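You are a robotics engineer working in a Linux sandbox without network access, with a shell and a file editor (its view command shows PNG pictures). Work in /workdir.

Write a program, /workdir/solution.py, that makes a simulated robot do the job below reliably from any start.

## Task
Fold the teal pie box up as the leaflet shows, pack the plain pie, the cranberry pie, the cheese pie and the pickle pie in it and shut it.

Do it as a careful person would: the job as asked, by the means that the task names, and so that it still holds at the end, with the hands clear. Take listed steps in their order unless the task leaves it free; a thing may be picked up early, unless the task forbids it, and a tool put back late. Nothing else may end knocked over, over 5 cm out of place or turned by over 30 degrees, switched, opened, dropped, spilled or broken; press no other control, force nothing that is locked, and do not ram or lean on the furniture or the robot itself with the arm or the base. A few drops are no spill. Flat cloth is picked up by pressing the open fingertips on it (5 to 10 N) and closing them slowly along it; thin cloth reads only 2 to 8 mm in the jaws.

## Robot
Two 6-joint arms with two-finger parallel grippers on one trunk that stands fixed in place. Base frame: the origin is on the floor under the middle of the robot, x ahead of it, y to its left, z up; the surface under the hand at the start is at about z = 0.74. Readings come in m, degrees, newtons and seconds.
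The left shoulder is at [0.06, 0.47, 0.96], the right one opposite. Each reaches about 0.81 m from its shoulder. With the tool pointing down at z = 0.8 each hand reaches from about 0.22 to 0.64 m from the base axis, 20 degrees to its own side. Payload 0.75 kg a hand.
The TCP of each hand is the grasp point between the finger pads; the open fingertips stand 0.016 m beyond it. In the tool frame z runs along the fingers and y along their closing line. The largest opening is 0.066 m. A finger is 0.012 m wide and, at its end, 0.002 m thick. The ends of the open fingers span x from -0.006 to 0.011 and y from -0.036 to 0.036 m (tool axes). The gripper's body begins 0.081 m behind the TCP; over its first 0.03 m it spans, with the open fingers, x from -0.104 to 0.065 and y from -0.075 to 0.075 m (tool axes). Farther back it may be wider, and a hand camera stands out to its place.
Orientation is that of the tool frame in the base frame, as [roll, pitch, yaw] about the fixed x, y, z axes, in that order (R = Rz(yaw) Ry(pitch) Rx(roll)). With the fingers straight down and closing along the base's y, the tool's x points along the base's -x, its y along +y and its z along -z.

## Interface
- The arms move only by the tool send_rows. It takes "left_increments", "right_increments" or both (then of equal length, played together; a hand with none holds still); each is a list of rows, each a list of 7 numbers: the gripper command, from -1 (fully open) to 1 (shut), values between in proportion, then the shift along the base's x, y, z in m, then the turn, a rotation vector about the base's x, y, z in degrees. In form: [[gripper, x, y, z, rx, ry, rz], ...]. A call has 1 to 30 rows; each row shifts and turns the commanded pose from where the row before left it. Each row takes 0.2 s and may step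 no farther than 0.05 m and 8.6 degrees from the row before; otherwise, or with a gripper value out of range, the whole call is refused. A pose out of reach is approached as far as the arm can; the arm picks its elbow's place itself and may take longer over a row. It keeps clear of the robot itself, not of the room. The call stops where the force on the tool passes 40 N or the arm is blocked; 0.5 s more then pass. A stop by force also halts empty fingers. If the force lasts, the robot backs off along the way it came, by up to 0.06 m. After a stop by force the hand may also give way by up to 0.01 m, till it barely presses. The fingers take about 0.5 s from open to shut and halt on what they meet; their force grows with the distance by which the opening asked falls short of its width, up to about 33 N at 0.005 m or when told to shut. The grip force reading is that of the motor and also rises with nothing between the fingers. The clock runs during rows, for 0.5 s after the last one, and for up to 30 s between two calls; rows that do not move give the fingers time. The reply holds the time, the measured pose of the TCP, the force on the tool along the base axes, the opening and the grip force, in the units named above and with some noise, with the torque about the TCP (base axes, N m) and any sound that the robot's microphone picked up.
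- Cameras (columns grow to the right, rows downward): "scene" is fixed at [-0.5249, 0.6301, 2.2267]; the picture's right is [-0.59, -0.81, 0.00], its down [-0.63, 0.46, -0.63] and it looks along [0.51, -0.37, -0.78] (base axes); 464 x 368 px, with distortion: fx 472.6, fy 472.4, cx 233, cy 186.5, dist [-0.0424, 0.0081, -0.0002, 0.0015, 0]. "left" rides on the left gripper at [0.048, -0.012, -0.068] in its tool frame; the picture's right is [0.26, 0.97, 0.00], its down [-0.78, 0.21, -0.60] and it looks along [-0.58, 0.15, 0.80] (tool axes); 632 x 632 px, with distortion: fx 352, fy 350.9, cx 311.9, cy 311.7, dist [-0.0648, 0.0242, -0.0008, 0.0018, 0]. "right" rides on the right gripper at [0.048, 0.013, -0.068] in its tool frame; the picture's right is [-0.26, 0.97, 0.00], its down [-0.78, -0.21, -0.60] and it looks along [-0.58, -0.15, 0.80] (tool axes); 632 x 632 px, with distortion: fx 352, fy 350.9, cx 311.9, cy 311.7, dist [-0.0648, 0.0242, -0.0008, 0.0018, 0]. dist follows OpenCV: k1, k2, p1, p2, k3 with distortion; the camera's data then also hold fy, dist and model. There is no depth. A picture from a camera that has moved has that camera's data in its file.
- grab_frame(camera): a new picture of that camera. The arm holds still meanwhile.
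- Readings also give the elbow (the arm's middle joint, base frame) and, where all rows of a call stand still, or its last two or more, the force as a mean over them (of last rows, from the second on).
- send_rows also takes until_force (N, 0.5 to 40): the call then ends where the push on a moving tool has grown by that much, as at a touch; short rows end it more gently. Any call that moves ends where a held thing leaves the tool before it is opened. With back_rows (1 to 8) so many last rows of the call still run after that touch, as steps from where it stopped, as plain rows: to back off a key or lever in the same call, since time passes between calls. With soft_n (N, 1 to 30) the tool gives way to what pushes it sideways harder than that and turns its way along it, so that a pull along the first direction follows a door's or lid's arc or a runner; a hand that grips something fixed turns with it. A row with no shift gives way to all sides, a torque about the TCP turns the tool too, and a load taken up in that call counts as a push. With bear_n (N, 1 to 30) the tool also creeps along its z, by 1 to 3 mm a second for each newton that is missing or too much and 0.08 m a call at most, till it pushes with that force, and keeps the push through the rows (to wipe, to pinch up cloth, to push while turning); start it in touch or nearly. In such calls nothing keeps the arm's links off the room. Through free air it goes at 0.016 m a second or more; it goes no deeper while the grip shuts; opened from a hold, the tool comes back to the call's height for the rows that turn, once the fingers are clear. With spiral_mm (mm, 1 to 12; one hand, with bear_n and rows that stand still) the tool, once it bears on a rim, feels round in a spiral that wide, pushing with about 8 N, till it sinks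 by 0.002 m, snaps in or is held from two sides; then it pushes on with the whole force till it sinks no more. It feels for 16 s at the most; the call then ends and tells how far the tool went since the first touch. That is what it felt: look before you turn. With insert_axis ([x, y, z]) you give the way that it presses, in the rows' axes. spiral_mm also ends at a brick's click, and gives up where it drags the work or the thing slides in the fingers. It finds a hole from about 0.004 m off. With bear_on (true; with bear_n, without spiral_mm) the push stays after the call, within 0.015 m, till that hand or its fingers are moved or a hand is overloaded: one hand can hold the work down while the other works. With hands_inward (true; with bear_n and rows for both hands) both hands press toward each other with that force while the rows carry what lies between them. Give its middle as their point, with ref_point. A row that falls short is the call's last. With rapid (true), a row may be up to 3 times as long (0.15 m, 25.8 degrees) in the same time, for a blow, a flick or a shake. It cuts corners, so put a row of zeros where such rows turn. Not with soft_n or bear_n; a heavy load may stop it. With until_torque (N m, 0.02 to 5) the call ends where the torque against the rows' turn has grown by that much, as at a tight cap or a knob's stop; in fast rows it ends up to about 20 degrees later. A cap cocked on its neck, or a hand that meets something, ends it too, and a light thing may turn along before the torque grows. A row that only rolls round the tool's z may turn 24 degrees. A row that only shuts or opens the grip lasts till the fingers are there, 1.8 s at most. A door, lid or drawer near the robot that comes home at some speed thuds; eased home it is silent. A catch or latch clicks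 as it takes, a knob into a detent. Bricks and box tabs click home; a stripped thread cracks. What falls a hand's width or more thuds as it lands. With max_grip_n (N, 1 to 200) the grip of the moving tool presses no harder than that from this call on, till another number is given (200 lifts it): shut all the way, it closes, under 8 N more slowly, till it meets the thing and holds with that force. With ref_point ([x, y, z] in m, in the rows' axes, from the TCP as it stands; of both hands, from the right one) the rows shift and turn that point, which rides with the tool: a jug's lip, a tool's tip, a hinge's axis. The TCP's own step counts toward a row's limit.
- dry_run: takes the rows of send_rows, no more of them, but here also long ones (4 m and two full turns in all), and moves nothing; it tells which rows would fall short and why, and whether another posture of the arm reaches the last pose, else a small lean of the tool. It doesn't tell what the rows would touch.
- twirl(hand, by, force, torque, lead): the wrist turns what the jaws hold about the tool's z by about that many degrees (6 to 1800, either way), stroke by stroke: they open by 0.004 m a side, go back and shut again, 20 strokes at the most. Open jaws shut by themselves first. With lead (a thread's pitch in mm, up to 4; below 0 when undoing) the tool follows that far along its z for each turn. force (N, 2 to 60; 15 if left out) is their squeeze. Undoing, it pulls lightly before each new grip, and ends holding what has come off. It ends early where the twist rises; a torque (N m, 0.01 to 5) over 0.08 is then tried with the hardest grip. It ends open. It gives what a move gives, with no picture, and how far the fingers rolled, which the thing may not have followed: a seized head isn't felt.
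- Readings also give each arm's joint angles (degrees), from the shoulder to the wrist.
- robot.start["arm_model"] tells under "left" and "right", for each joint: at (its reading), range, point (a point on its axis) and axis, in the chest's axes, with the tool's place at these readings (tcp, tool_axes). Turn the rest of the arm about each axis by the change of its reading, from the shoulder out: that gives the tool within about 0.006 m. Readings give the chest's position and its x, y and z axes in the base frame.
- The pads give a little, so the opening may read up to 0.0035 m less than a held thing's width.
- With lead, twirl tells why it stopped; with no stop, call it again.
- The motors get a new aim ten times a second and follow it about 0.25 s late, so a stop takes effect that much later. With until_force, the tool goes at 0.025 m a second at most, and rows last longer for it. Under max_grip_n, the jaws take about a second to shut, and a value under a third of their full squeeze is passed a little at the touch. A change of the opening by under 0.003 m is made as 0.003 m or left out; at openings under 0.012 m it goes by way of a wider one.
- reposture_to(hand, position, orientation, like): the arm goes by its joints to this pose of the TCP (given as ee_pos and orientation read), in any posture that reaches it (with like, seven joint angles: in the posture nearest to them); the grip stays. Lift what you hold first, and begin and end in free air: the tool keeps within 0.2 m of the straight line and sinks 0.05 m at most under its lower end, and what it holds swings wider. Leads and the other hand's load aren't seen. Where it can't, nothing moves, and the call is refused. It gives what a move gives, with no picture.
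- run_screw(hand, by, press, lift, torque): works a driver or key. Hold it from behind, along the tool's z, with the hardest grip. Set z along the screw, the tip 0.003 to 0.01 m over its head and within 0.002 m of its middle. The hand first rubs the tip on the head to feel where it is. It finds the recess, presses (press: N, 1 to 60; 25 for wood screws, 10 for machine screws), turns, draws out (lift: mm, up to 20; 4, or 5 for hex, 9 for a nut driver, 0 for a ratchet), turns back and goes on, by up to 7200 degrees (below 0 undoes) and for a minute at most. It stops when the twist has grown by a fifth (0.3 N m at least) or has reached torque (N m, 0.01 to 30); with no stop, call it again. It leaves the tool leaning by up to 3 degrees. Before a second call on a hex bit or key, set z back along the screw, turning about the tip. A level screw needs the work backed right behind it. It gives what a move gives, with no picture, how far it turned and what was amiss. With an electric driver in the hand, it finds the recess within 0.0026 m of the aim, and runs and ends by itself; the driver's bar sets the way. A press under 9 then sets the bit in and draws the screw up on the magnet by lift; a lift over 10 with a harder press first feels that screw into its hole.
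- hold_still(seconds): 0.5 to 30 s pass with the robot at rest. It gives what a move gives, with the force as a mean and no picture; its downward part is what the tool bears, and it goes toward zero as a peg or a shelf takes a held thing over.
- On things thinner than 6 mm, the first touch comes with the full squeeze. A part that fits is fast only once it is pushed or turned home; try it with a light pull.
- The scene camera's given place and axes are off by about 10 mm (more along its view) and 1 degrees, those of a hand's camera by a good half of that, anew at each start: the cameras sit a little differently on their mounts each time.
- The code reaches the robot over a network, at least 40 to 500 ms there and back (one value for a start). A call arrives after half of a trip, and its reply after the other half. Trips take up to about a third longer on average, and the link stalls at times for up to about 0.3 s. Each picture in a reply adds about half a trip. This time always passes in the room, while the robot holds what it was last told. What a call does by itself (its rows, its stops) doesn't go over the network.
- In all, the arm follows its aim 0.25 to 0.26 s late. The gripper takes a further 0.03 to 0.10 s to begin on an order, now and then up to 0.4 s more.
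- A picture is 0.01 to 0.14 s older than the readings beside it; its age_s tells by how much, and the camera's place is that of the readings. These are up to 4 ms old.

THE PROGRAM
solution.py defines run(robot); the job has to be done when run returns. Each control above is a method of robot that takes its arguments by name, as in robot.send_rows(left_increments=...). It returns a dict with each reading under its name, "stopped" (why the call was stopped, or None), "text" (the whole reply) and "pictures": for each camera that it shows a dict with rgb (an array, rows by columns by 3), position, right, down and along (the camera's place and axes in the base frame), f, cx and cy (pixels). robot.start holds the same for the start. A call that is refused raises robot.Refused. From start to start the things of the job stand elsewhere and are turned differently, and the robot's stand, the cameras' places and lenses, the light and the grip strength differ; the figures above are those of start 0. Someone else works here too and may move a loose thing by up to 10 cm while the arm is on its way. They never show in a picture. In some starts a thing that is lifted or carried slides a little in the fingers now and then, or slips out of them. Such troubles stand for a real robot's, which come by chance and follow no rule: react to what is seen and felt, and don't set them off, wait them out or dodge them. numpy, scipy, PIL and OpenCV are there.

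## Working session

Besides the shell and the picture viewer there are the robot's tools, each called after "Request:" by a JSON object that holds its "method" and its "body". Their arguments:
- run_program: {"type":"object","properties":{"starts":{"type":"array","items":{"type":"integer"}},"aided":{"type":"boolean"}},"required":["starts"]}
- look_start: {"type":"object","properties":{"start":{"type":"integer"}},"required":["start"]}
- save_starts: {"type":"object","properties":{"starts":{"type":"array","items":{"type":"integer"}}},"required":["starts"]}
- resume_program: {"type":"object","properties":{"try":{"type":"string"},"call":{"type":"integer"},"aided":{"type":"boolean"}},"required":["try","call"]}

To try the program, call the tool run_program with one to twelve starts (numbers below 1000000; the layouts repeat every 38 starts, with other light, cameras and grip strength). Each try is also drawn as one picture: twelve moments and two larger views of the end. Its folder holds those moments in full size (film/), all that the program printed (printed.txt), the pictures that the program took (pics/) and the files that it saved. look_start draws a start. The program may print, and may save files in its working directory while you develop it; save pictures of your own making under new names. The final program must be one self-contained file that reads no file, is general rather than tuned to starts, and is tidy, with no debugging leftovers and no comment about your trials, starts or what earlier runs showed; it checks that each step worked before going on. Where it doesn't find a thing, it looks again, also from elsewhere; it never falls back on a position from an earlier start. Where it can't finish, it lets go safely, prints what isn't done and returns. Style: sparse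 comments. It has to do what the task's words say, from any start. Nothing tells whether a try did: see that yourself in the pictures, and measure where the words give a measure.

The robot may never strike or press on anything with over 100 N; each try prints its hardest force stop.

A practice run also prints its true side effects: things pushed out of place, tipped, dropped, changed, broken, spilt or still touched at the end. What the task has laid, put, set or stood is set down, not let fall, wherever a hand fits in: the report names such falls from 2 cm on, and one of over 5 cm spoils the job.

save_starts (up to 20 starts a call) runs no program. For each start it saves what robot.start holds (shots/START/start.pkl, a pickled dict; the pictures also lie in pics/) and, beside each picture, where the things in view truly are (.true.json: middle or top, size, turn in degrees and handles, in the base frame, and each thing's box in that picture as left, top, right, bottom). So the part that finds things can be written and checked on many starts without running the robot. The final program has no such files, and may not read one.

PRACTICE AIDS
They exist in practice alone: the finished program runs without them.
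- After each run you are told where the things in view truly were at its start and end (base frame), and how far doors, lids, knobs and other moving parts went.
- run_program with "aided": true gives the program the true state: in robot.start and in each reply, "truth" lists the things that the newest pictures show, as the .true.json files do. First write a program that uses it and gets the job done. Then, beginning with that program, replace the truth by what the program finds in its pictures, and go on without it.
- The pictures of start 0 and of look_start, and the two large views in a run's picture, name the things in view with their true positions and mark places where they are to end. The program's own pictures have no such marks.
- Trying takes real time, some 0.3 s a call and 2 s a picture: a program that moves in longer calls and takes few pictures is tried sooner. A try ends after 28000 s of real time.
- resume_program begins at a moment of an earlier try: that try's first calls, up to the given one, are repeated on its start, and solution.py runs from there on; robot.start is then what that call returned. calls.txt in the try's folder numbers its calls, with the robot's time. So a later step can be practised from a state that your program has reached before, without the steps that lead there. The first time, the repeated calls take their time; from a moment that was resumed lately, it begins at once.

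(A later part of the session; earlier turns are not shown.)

```bash
cd /workdir && cat src/10_geometry.py src/20_carton.py src/40_rig.py
```

```text
"""Folds the teal pie box, packs the four pies and shuts the lid.

Lengths are in mm and angles in degrees unless a name says otherwise. Poses are 4x4 matrices.
The box frame has its origin on the table under the middle of the floor panel and y towards the lid.
"""
import copy
import re
from collections import namedtuple
from itertools import islice, product

import cv2
import numpy as np
from scipy.ndimage import map_coordinates
from scipy.optimize import linear_sum_assignment
from scipy.spatial.transform import Rotation

TABLE = 740.0
HANDS = ("left", "right")
X, Y, Z = np.eye(3)


class Trouble(Exception):
    """A step did not work and could not be mended."""


class Astray(Trouble):
    """A move was cut short, or things are not as expected: the step has to be begun anew."""


def vec(*a):
    return np.array(a, float)


def unit(v):
    v = np.asarray(v, float)
    return v / (np.linalg.norm(v, axis=-1, keepdims=True) + 1e-12)


def sin(a):
    return np.sin(np.radians(a))


def cos(a):
    return np.cos(np.radians(a))


def atan(y, x):
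    return np.degrees(np.arctan2(y, x))


def lattice(*axes):
    return np.stack(np.meshgrid(*axes, indexing="ij"), -1).reshape(-1, len(axes))


def wrap(a):
    return (a + 180.0) % 360.0 - 180.0


def rot(v):
    return cv2.Rodrigues(np.radians(np.asarray(v, float)))[0]


def rotvec(R):
    return Rotation.from_matrix(R[:3, :3]).as_rotvec(degrees=True)


def pose(p=(0, 0, 0), R=np.eye(3)):
    T = np.eye(4)
    T[:3, :3], T[:3, 3] = R, p
    return T


def inv(T):
    return pose(-T[:3, :3].T @ T[:3, 3], T[:3, :3].T)


def apply(T, p):
    return np.asarray(p, float) @ T[:3, :3].T + T[:3, 3]


def about(point, v):
    R = rot(v)
    return pose(point - R @ point, R)


def nudge(d):
    return pose(d[:3], rot(d[3:]))


def blend(A, B, t):
    return pose(A[:3, 3] * (1 - t) + B[:3, 3] * t, rot(rotvec(B[:3, :3] @ A[:3, :3].T) * t) @ A[:3, :3])


def aim(along, x_hint):
    """The tool orientation whose fingers point along a direction, with its x as near as can be to x_hint."""
    z = unit(along)
    y = unit(np.cross(z, x_hint))
    return np.stack([np.cross(y, z), y, z], 1)


def slant(heading, tilt):
    return vec(sin(tilt) * cos(heading), sin(tilt) * sin(heading), -cos(tilt))


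# ---------------------------------------------------------------- arm kinematics

SHOULDER = {"left": vec(60, 470, 960), "right": vec(60, -470, 960)}
JOINT_SIGN = {"left": vec(-1, 1, 1, -1, 1, -1), "right": np.ones(6)}
JOINT_LOW, JOINT_HIGH = vec(-175, -104, 2, -175, -105, -175), vec(175, 70, 178, 175, 126, 175)
JOINT_AXES = (Z, Y, Y, Z, Y, Z)
LINKS = (vec(0, 0, 0), vec(0, 0, 0), vec(59.55, 0, 300), vec(0, 0, 200), vec(0, 0, 100), vec(0, 0, 104.7))
FLANGE_TO_TCP = 95.0
UPPER_ARM, FOREARM, WRIST_TO_TCP = float(np.hypot(59.55, 300)), 300.0, 199.7


def chain(hand, q):
    """The frames of the six joints and of the TCP."""
    T, frames = pose(SHOULDER[hand]), []
    for link, axis, angle in zip(LINKS, JOINT_AXES, q):
        T = T @ pose(link, rot(axis * angle))
        frames.append(T)
    return frames + [T @ pose(Z * FLANGE_TO_TCP)]


def forward(hand, q):
    return chain(hand, q)[-1]


def jacobian(hand, q):
    """TCP shift (mm) and turn (rad) for each joint's turn (rad)."""
    frames = chain(hand, q)
    axes = np.array([T[:3, :3] @ a for T, a in zip(frames, JOINT_AXES)])
    arms = frames[-1][:3, 3] - np.array([T[:3, 3] for T in frames[:6]])
    return np.vstack([np.cross(axes, arms).T, axes.T])


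def inverse(hand, T, near=None):
    """Joint angles for a TCP pose, limits not applied; with near, the wrist posture closest to it."""
    w = T[:3, 3] - WRIST_TO_TCP * T[:3, 2] - SHOULDER[hand]
    d = min(np.linalg.norm(w), UPPER_ARM + FOREARM - 1e-6)
    bend = np.degrees(np.arccos(np.clip((d * d - UPPER_ARM ** 2 - FOREARM ** 2) / (2 * UPPER_ARM * FOREARM), -1, 1)))
    offset = atan(59.55, 300)
    q1 = atan(w[1], w[0])
    q2 = atan(np.hypot(w[0], w[1]), w[2]) - atan(FOREARM * sin(bend), UPPER_ARM + FOREARM * cos(bend)) - offset
    q3 = bend + offset
    W = (rot(Z * q1) @ rot(Y * (q2 + q3))).T @ T[:3, :3]
    q = vec(q1, q2, q3, atan(W[1, 2], W[0, 2]), atan(np.hypot(W[0, 2], W[1, 2]), W[2, 2]), atan(W[2, 1], -W[2, 0]))
    if near is None:
        return q
    options = [near + wrap(o - near) for o in (q, q * [1, 1, 1, 1, -1, 1] + [0, 0, 0, 180, 0, 180])]
    return min(options, key=lambda o: np.abs(o - near).sum())


def joint_margin(q):
    """Degrees left before a joint limit or the stretched elbow."""
    return min((q - JOINT_LOW).min(), (JOINT_HIGH - q).min(), q[2] - 24.0)
# ---------------------------------------------------------------- the carton

CARD = 2.7


def _mirrored(half):
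    return half + [(-x, y) for x, y in reversed(half)]


# name: parent, a point on the crease, the axis that folds it up, outline in the flat blank
PANELS = {
    "floor": (None, (0, 0), Z, _mirrored([(86.5, -91.5), (86.5, 91.5)])),
    "front": ("floor", (0, -91.6), -X, _mirrored([(88.3, -136.7), (88.3, -100), (86.5, -91.5)])),
    "ridge": ("front", (0, -136.7), -X, _mirrored([(84.1, -143.5), (84.4, -136.7)])),
    "inner": ("ridge", (0, -143.5), -X, _mirrored([(81.6, -185.3), (84.1, -143.5)])),
    "back": ("floor", (0, 91.5), X, _mirrored([(86.5, 91.5), (86.5, 136.4)])),
    "lid": ("back", (0, 136.4), X, _mirrored([(82.1, 136.4), (82.1, 309.6)])),
    "flap": ("lid", (0, 309.6), X, _mirrored([(77, 309.6), (65, 346.2)])),
}
SIGN = {1: "+", -1: "-"}
for _s, _n in SIGN.items():
    for _name, _parent, _pivot, _axis, _outline in (
        ("side", "floor", (86.5, 0), -_s * Y, [(86.5, -88.3), (131.85, -88.3), (131.85, 88.3), (86.5, 88.3)]),
        ("fear", "side" + _n, (110, -88.3), -X, [(90.5, -145.6), (120, -145.6), (130.1, -126), (130.1, -88.3), (90.5, -88.3)]),
        ("bear", "side" + _n, (110, 88.3), X, [(90.2, 88.3), (129.8, 88.3), (129.8, 121.5), (120, 141.8), (90.2, 141.8)]),
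        ("wing", "lid", (82.1, 223), -_s * Y,
         [(82.1, 143.5), (89, 145.3), (96, 149.6), (105, 159), (118.7, 183), (118.7, 290), (82.1, 303)]),
        ("tab", "inner", (48, -185.3), Z, [(31.5, -188.3), (64, -188.3), (65.5, -185.3), (30, -185.3)]),
    ):
        PANELS[_name + _n] = (_parent, (_s * _pivot[0], _pivot[1]), _axis, [(_s * x, y) for x, y in _outline][::_s])
NAMES = list(PANELS)
CREASES = [n for n in NAMES if n != "floor" and not n.startswith("tab")]
OUTLINES = [np.array(PANELS[n][3], float) for n in NAMES]


def _moves(crease, name):
    return name is not None and (name == crease or _moves(crease, PANELS[name][0]))


MOVED_BY = np.array([[_moves(c, n) for c in CREASES] for n in NAMES])


def _edge_samples(step=3.5):
    points, normals, owner = [], [], []
    for i, outline in enumerate(OUTLINES):
        for a, b in zip(outline, np.roll(outline, -1, 0)):
            length = np.linalg.norm(b - a)
            for t in np.linspace(2, length - 2, max(int(length / step), 1)) if length > 6 else ():
                points.append([*(a + (b - a) * t / length), 0])
                normals.append(vec(b[1] - a[1], a[0] - b[0], 0) / length)
                owner.append(i)
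    return np.array(points), np.array(normals), np.array(owner)


EDGE_POINTS, EDGE_NORMALS, EDGE_OWNER = _edge_samples()
EDGE_LINES = [np.c_[n := unit((np.roll(o, -1, 0) - o)[:, ::-1] * [1, -1]), -(n * o).sum(1)] for o in OUTLINES]
EDGE_CUT = ~np.any([((EDGE_POINTS + EDGE_NORMALS)[:, :2] @ k[:, :2].T + k[:, 2] < 0).all(1) for k in EDGE_LINES], 0)


class Carton:
    """Where the box lies, how far each crease is folded and where in it the pies stand."""

    def __init__(self, x, y, yaw, angles=None):
        self.T = pose((x, y, TABLE), rot(Z * yaw))
        self.angles = dict.fromkeys(CREASES, 0.0) | (angles or {})
        self.shape, self.cargo = None, ()

    def bent(self, angles=None):
        twin = Carton(0, 0, 0, self.angles | (angles or {}))
        twin.T, twin.cargo = self.T.copy(), self.cargo
        return twin

    def moved(self, T):
        twin = self.bent()
        twin.T = T
        return twin

    def holding(self, top):
        twin = self.bent()
        twin.cargo += (top,)
        return twin

    @property
    def yaw(self):
        return atan(self.T[1, 0], self.T[0, 0])

    def at(self, *p):
        return apply(self.T, vec(*p))

    def way(self, *v):
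        return self.T[:3, :3] @ vec(*v)

    def frames(self):
        """For each panel, the map from the flat blank's mid-plane to the room."""
        if self.shape is None:
            self.shape = {}
            for name, (parent, pivot, axis, _) in PANELS.items():
                self.shape[name] = pose(Z * CARD / 2) if parent is None else \
                    self.shape[parent] @ about(vec(*pivot, 0), axis * self.angles.get(name, 0.0))
        return {name: self.T @ T for name, T in self.shape.items()}

    def lying(self):
        """The panels that lie on the table."""
        return [name for (name, T), outline in zip(self.frames().items(), OUTLINES)
                if (outline @ T[2, :2] + T[2, 3]).max() < TABLE + 9]

    def outline(self):
        """Points along the edges of all panels."""
        F = np.array(list(self.frames().values()))[EDGE_OWNER[::3]]
        return np.einsum("nij,nj->ni", F[:, :3, :3], EDGE_POINTS[::3]) + F[:, :3, 3]

    def point(self, name, x, y, z=0.0):
        return apply(self.frames()[name], vec(x, y, z))


def first_hit(frames, origin, rays):
    """How far along each ray the nearest panel lies; inf for none."""
    best = np.full(len(rays), np.inf)
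    for T, lines in zip(frames, EDGE_LINES):
        o, d = (origin - T[:3, 3]) @ T[:3, :3], T[:3, :3].T @ rays.T
        t = (vec(CARD / 2, -CARD / 2)[:, None] - o[2]) / np.where(np.abs(d[2]) < 1e-9, 1e-9, d[2])
        inside = ((lines[:, :2] @ d[:2])[:, None] * t + (lines[:, :2] @ o[:2] + lines[:, 2])[:, None, None] < 0).all(0)
        best = np.minimum(best, np.where(inside & (t > 0), t, np.inf).min(0))
    return best
# ---------------------------------------------------------------- the arms

FRICTION, LOAD_FRICTION = vec(0.15, 0.21, 0.26, 0.2, 0.17, 0.18), vec(0, 0.08, 0.065, 0, 0, 0)
SAG = vec(0, 0.146, 0.143, 0.6, 0.4, 0)
STIFFNESS = vec(1.05, 6.0, 4.5, 0.8, 1.4, 0.4)  # N m a degree
MOST_STRAIN = 6.4
NO_FORCE, FULL_FORCE = np.zeros(3), 200.0
ROUND = np.array([(cos(a), sin(a), 0) for a in range(0, 360, 30)])
MASSES = ((1, vec(20, 0, 200), 0.8), (2, vec(0, 0, 120), 0.4), (3, vec(0, 0, 60), 0.4), (4, vec(0, 0, 50), 0.2),
          (5, vec(-10, 0, -10), 0.6))
ARM_SD = np.r_[1.0, 1.0, 1.0, 2.5, 2.5, 2.5, 0.12, 0.2, 0.4, 0.4]


def gravity_torque(hand, q):
    """What the arm's weight puts on joints 2 to 5, in N m."""
    frames = chain(hand, q)
    torque = np.zeros(6)
    for link, centre, mass in MASSES:
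        p = apply(frames[link], centre)
        for j in range(1, link + 1):
            r, axis = p - frames[j][:3, 3], frames[j][:3, :3] @ JOINT_AXES[j]
            torque[j] += mass * 9.81e-3 * (r[0] * axis[1] - r[1] * axis[0])
    return torque[1:5]


def lead(hand, q, lean, strain=0.0):
    """How far the command has to be ahead of the joints, given the way (-1 to 1) each one last moved and their strain."""
    load = np.r_[0, gravity_torque(hand, q), 0]
    return lean * (FRICTION + LOAD_FRICTION * np.abs(load - strain * STIFFNESS)) - SAG * load + strain


def joint_error(errors, torque):
    return errors[:6] + np.r_[0, errors[6:] * torque, 0]


def strain_of(hand, q, point, push):
    """How far the joints yield when a point of the tool gives a push, or as much of it as the first joint can bear."""
    lever = forward(hand, q)[:3, :3] @ point
    strain = jacobian(hand, q).T @ np.r_[push, np.cross(lever, push)] / 1000 / STIFFNESS
    return strain / max(abs(strain[0]) / MOST_STRAIN, 1)


def fingertip(opening, finger=0):
    """The end of a finger's pad (finger 1 or -1) or the point midway between the two (0), in the tool frame."""
    return vec(TIP_X, finger * opening / 2, TIP_Z)


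class Arm:
    """One arm: its readings, its command and what is known of its errors. Poses are true ones unless called read."""

    def __init__(self, hand, reply):
        self.hand = hand
        self.errors, self.mount, self.finger, self.braced = np.zeros(10), NOMINAL_MOUNT[hand], 0, False
        self.update(reply)
        self.aimed, self.lean, self.strain, self.grip, self.push = self.joints, np.zeros(6), np.zeros(6), MAX_OPEN, NO_FORCE
        self.command = self.joints + 0.75 * lead(hand, self.joints, 0)

    def update(self, reply):
        h = self.hand
        self.read = pose(np.asarray(reply[h + "_ee_pos"]) * 1000,
                         Rotation.from_euler("xyz", reply[h + "_orientation"], degrees=True).as_matrix())
        self.joints = inverse(h, self.read, np.delete(reply[h + "_joint angles"], 2) * JOINT_SIGN[h])
        self.opening = reply[h + "_grip_width"] * 1000
        self.force = np.asarray(reply[h + "_force"], float)

    def error_at(self, q):
        return joint_error(self.errors, gravity_torque(self.hand, q))

    def pose_at(self, q):
        return forward(self.hand, q + self.error_at(q))

    def joints_for(self, T, near=None):
        q = inverse(self.hand, T, near)
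        return q - self.error_at(q)

    @property
    def T(self):
        return self.pose_at(self.joints)

    @property
    def goal(self):
        return self.pose_at(self.aimed)

    def tip(self, finger=0):
        return apply(self.T, fingertip(self.opening, finger))

    @property
    def lag(self):
        """How far the working fingertip is short of where it was sent."""
        return apply(self.goal - self.T, fingertip(self.grip, self.finger))

    def cover(self, view, own):
        """Marks what this arm hides in a picture."""
        for finger in (-1, 1):
            view.hide(apply(self.T, finger_points(self.opening, (finger,))), 5 if own else 9)
        if not own:
            centres, radii = body(self.hand, self.joints + self.error_at(self.joints), self.opening)
            for centre, radius in zip(centres[0, :len(BALLS)], radii):
                view.hide(centre + (radius + 4) * ROUND @ view.T[:3, :3].T, 3)

    def give(self, way):
        """How many mm the fingertip yields in a direction for each newton along it."""
        strain = strain_of(self.hand, self.joints, fingertip(self.grip, self.finger), way)
        return 1000 * np.radians(strain @ (strain * STIFFNESS))

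    def row(self, q, grip, push):
        """The next row towards joint angles q, leading each joint by its friction, its sag and the push it is to give."""
        strain = strain_of(self.hand, q, fingertip(grip, self.finger), push)
        A = forward(self.hand, self.command)
        self.braced = self.braced and q is self.aimed
        if self.braced:
            self.command = self.command + strain - self.strain
        else:
            self.lean = np.clip(self.lean + (q - self.aimed + 0.25 * (strain - self.strain)) / 0.06, -1, 1)
            self.command = q + lead(self.hand, q, self.lean, strain)
        self.aimed, self.grip, self.push, self.strain = q, grip, push, strain
        B = forward(self.hand, self.command)
        return [float(v) for v in (np.clip(1 - 2 * grip / MAX_OPEN, -1, 1), *(B[:3, 3] - A[:3, 3]) / 1000,
                                   *rotvec(B[:3, :3] @ A[:3, :3].T))]

    def brace(self, reading):
        """While the tool stands on something: from the next row on it bears down with a given force reading."""
        self.braced = True
        self.strain = self.strain - strain_of(self.hand, self.aimed, fingertip(self.grip), Z * np.clip(self.force[2] - reading, -9, 9))

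    def commands(self, Q, pushes, finger=0):
        """What the joints will be told for true joint angles at which the tool gives pushes."""
        point, bias = fingertip(40, finger), lead(self.hand, Q[len(Q) // 2], 0) - self.error_at(Q[len(Q) // 2])
        slack = 1 + LOAD_FRICTION * STIFFNESS
        return np.array([q + bias + (slack * strain_of(self.hand, q, point, push) if push.any() else 0) for q, push in zip(Q, pushes)])

    def recount(self):
        """In free air: takes what is believed of the command from where the joints came to rest."""
        self.aimed, self.strain, self.braced = self.joints, np.zeros(6), False
        self.command = self.joints + lead(self.hand, self.joints, self.lean)


class Rig:
    """Both arms and the cameras."""

    def __init__(self, robot):
        self.robot = robot
        self.arms = {h: Arm(h, robot.start) for h in HANDS}
        self.heard, self.last_views = "", {}

    def __getitem__(self, hand):
        return self.arms[hand]

    def take(self, reply):
        for arm in self.arms.values():
            arm.update(reply)
        self.heard += " ".join(line for line in reply["text"].splitlines() if "sound" in line or "heard" in line)
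        if reply["stopped"]:
            for arm in self.arms.values():
                arm.lean, arm.push = np.zeros(6), NO_FORCE
                arm.recount()
        return reply["stopped"]

    def play(self, tracks, carrying=False, **options):
        """Plays lists of (joint angles, opening, push), one item a row, on one or both arms."""
        for hand, arm in self.arms.items():
            if hand not in tracks and arm.lean.any() and not arm.push.any():
                arm.lean = np.zeros(6)
                tracks = tracks | {hand: [(arm.aimed, arm.grip, NO_FORCE)]}
        count = max(map(len, tracks.values()))
        tracks = {h: t + t[-1:] * (count - len(t)) for h, t in tracks.items()}
        done = 0
        while done < count:
            rows, items, commands = {h + "_increments": [] for h in tracks}, [], {}
            while done < count and len(items) < 28:
                commands[done] = [arm.command for arm in self.arms.values()]
                steps = [vec(*self[h].row(*t[done])) for h, t in tracks.items()]
                parts = min(int(max(max(np.linalg.norm(r[1:4]) / 0.04, np.linalg.norm(r[4:]) / 8) for r in steps)) + 1, 3)
                for listed, r in zip(rows.values(), steps):
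                    listed += [np.r_[r[0], r[1:] / parts].tolist()] * parts
                items, done = items + [done] * parts, done + 1
            reply = self.robot.send_rows(**rows, **options)
            stopped, short = self.take(reply), re.search(r"out of reach.*?row (\d+).*", reply["text"])
            if short and not stopped:
                for arm, command in zip(self.arms.values(), commands[items[int(short[1]) - 1]]):
                    arm.aimed, arm.push, arm.strain, arm.command = arm.joints, NO_FORCE, np.zeros(6), command
                raise Astray(short[0])
            if stopped and (carrying or "left the tool" not in stopped):
                raise Astray(stopped)
            row = re.search(r"row (\d+)", stopped or "")
            if row:
                done = items[min(max(int(row[1]) - 1, 1), len(items) - 1)] + (len(set(items)) == 1)

    def track(self, hand, stops, grip=None, step=6.0, turn=3.0, start=None):
        """Rows along straight lines through the stops, each a pose or a pose and a push (N)."""
        arm = self[hand]
        grip = arm.grip if grip is None else grip
        q, _, F = start or (arm.aimed, grip, arm.push)
        A, track = arm.pose_at(q) @ pose(Z * TIP_Z), []
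        for stop in stops:
            B, G = stop if isinstance(stop, tuple) else (stop, NO_FORCE)
            B = B @ pose(Z * TIP_Z)
            count = int(np.ceil(max(np.linalg.norm((B - A)[:3, 3]) / step, np.linalg.norm(rotvec(B @ inv(A))) / turn,
                                    np.linalg.norm(G - F) / 5, 1e-3)))
            for t in np.arange(1, count + 1) / count:
                q = arm.joints_for(blend(A, B, t) @ pose(-Z * TIP_Z), q)
                track.append((q, grip, F + (G - F) * t))
            A, F = B, G
        return track

    def swing(self, hand, stations, grip=None, step=4.0):
        """Rows along straight lines in joint space."""
        arm = self[hand]
        grip = arm.grip if grip is None else grip
        a, track = arm.aimed, []
        for b in stations:
            far = np.linalg.norm(forward(hand, b)[:3, 3] - forward(hand, a)[:3, 3])
            turn = np.linalg.norm(rotvec(forward(hand, b) @ inv(forward(hand, a))))
            count = int(np.ceil(max(np.abs((b - a) * [1.3, 1.3, 1, 0.7, 0.8, 0.7]).max(), far / 7, turn * 0.7, 1e-3) / step))
            track += [(a + (b - a) * k / count, grip, NO_FORCE) for k in range(1, count + 1)]
            a = b
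        before = track[-2][0] if len(track) > 1 else arm.aimed
        return track[:-1] + [(before + (a - before) * t, grip, NO_FORCE) for t in (0.6, 0.9, 1)]

    def move(self, hand, poses, grip=None, step=6.0, turn=3.0, **options):
        self.play({hand: self.track(hand, poses, grip, step, turn)}, **options)

    def grip(self, hand, opening, rows=2, **options):
        self.play({hand: [(self[hand].aimed, opening, self[hand].push)] * rows}, **options)

    def look(self, camera):
        view = View(self.robot.grab_frame(camera=camera)["pictures"][camera])
        if camera in HANDS:
            view.T = self[camera].T @ self[camera].mount
        for arm in self.arms.values():
            arm.cover(view, arm.hand == camera)
        self.last_views[camera] = view
        return view


def solve_arms(sightings, mounts, carton):
    """Joint errors, camera mounts and the blank's place that best explain the sightings (hand, joints, pose, covariance)."""
    floor = np.diag(vec(0.4, 0.4, 0.4, 0.07, 0.07, 0.07) ** 2)
    torques = [gravity_torque(h, q) for h, q, _, _ in sightings]
    roots = [np.linalg.cholesky(np.linalg.inv(cov + floor)).T for _, _, _, cov in sightings]

    def parts(x):
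        arms = {h: (x[16 * i:16 * i + 10], x[16 * i + 10:16 * i + 16]) for i, h in enumerate(HANDS)}
        return arms, pose(carton.T[:3, 3] + [x[32], x[33], 0], rot(Z * x[34]) @ carton.T[:3, :3])

    def misses(x):
        arms, B = parts(x)
        out = []
        for (h, q, relative, _), torque, root in zip(sightings, torques, roots):
            seen, told = B @ relative, forward(h, q + joint_error(arms[h][0], torque)) @ mounted(h, arms[h][1])
            out.append(root @ np.r_[seen[:3, 3] - told[:3, 3], rotvec(seen[:3, :3] @ told[:3, :3].T)])
        priors = [np.r_[arms[h][0] / ARM_SD, np.linalg.cholesky(mounts[h][1]).T @ (arms[h][1] - mounts[h][0])] for h in HANDS]
        return np.concatenate(out + priors + [x[32:] / 100])

    x = np.r_[np.zeros(10), mounts["left"][0], np.zeros(10), mounts["right"][0], 0, 0, 0]
    n = 6 * len(sightings)
    for attempt in range(6):
        r = misses(x)
        J = np.stack([(misses(x + 1e-3 * e) - r) / 1e-3 for e in np.eye(len(x))], 1)
        w = np.ones(len(r))
        if attempt > 1:
            w[:n] = np.repeat(1 / (1 + (r[:n].reshape(-1, 6) ** 2).sum(1) / 30), 6)
        x -= np.linalg.solve(J.T @ (J * w[:, None]), J.T @ (w * r))
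    arms, B = parts(x)
    return arms, Carton(B[0, 3], B[1, 3], atan(B[1, 0], B[0, 0])), np.linalg.norm(misses(x)[:n].reshape(-1, 6), axis=1)
```

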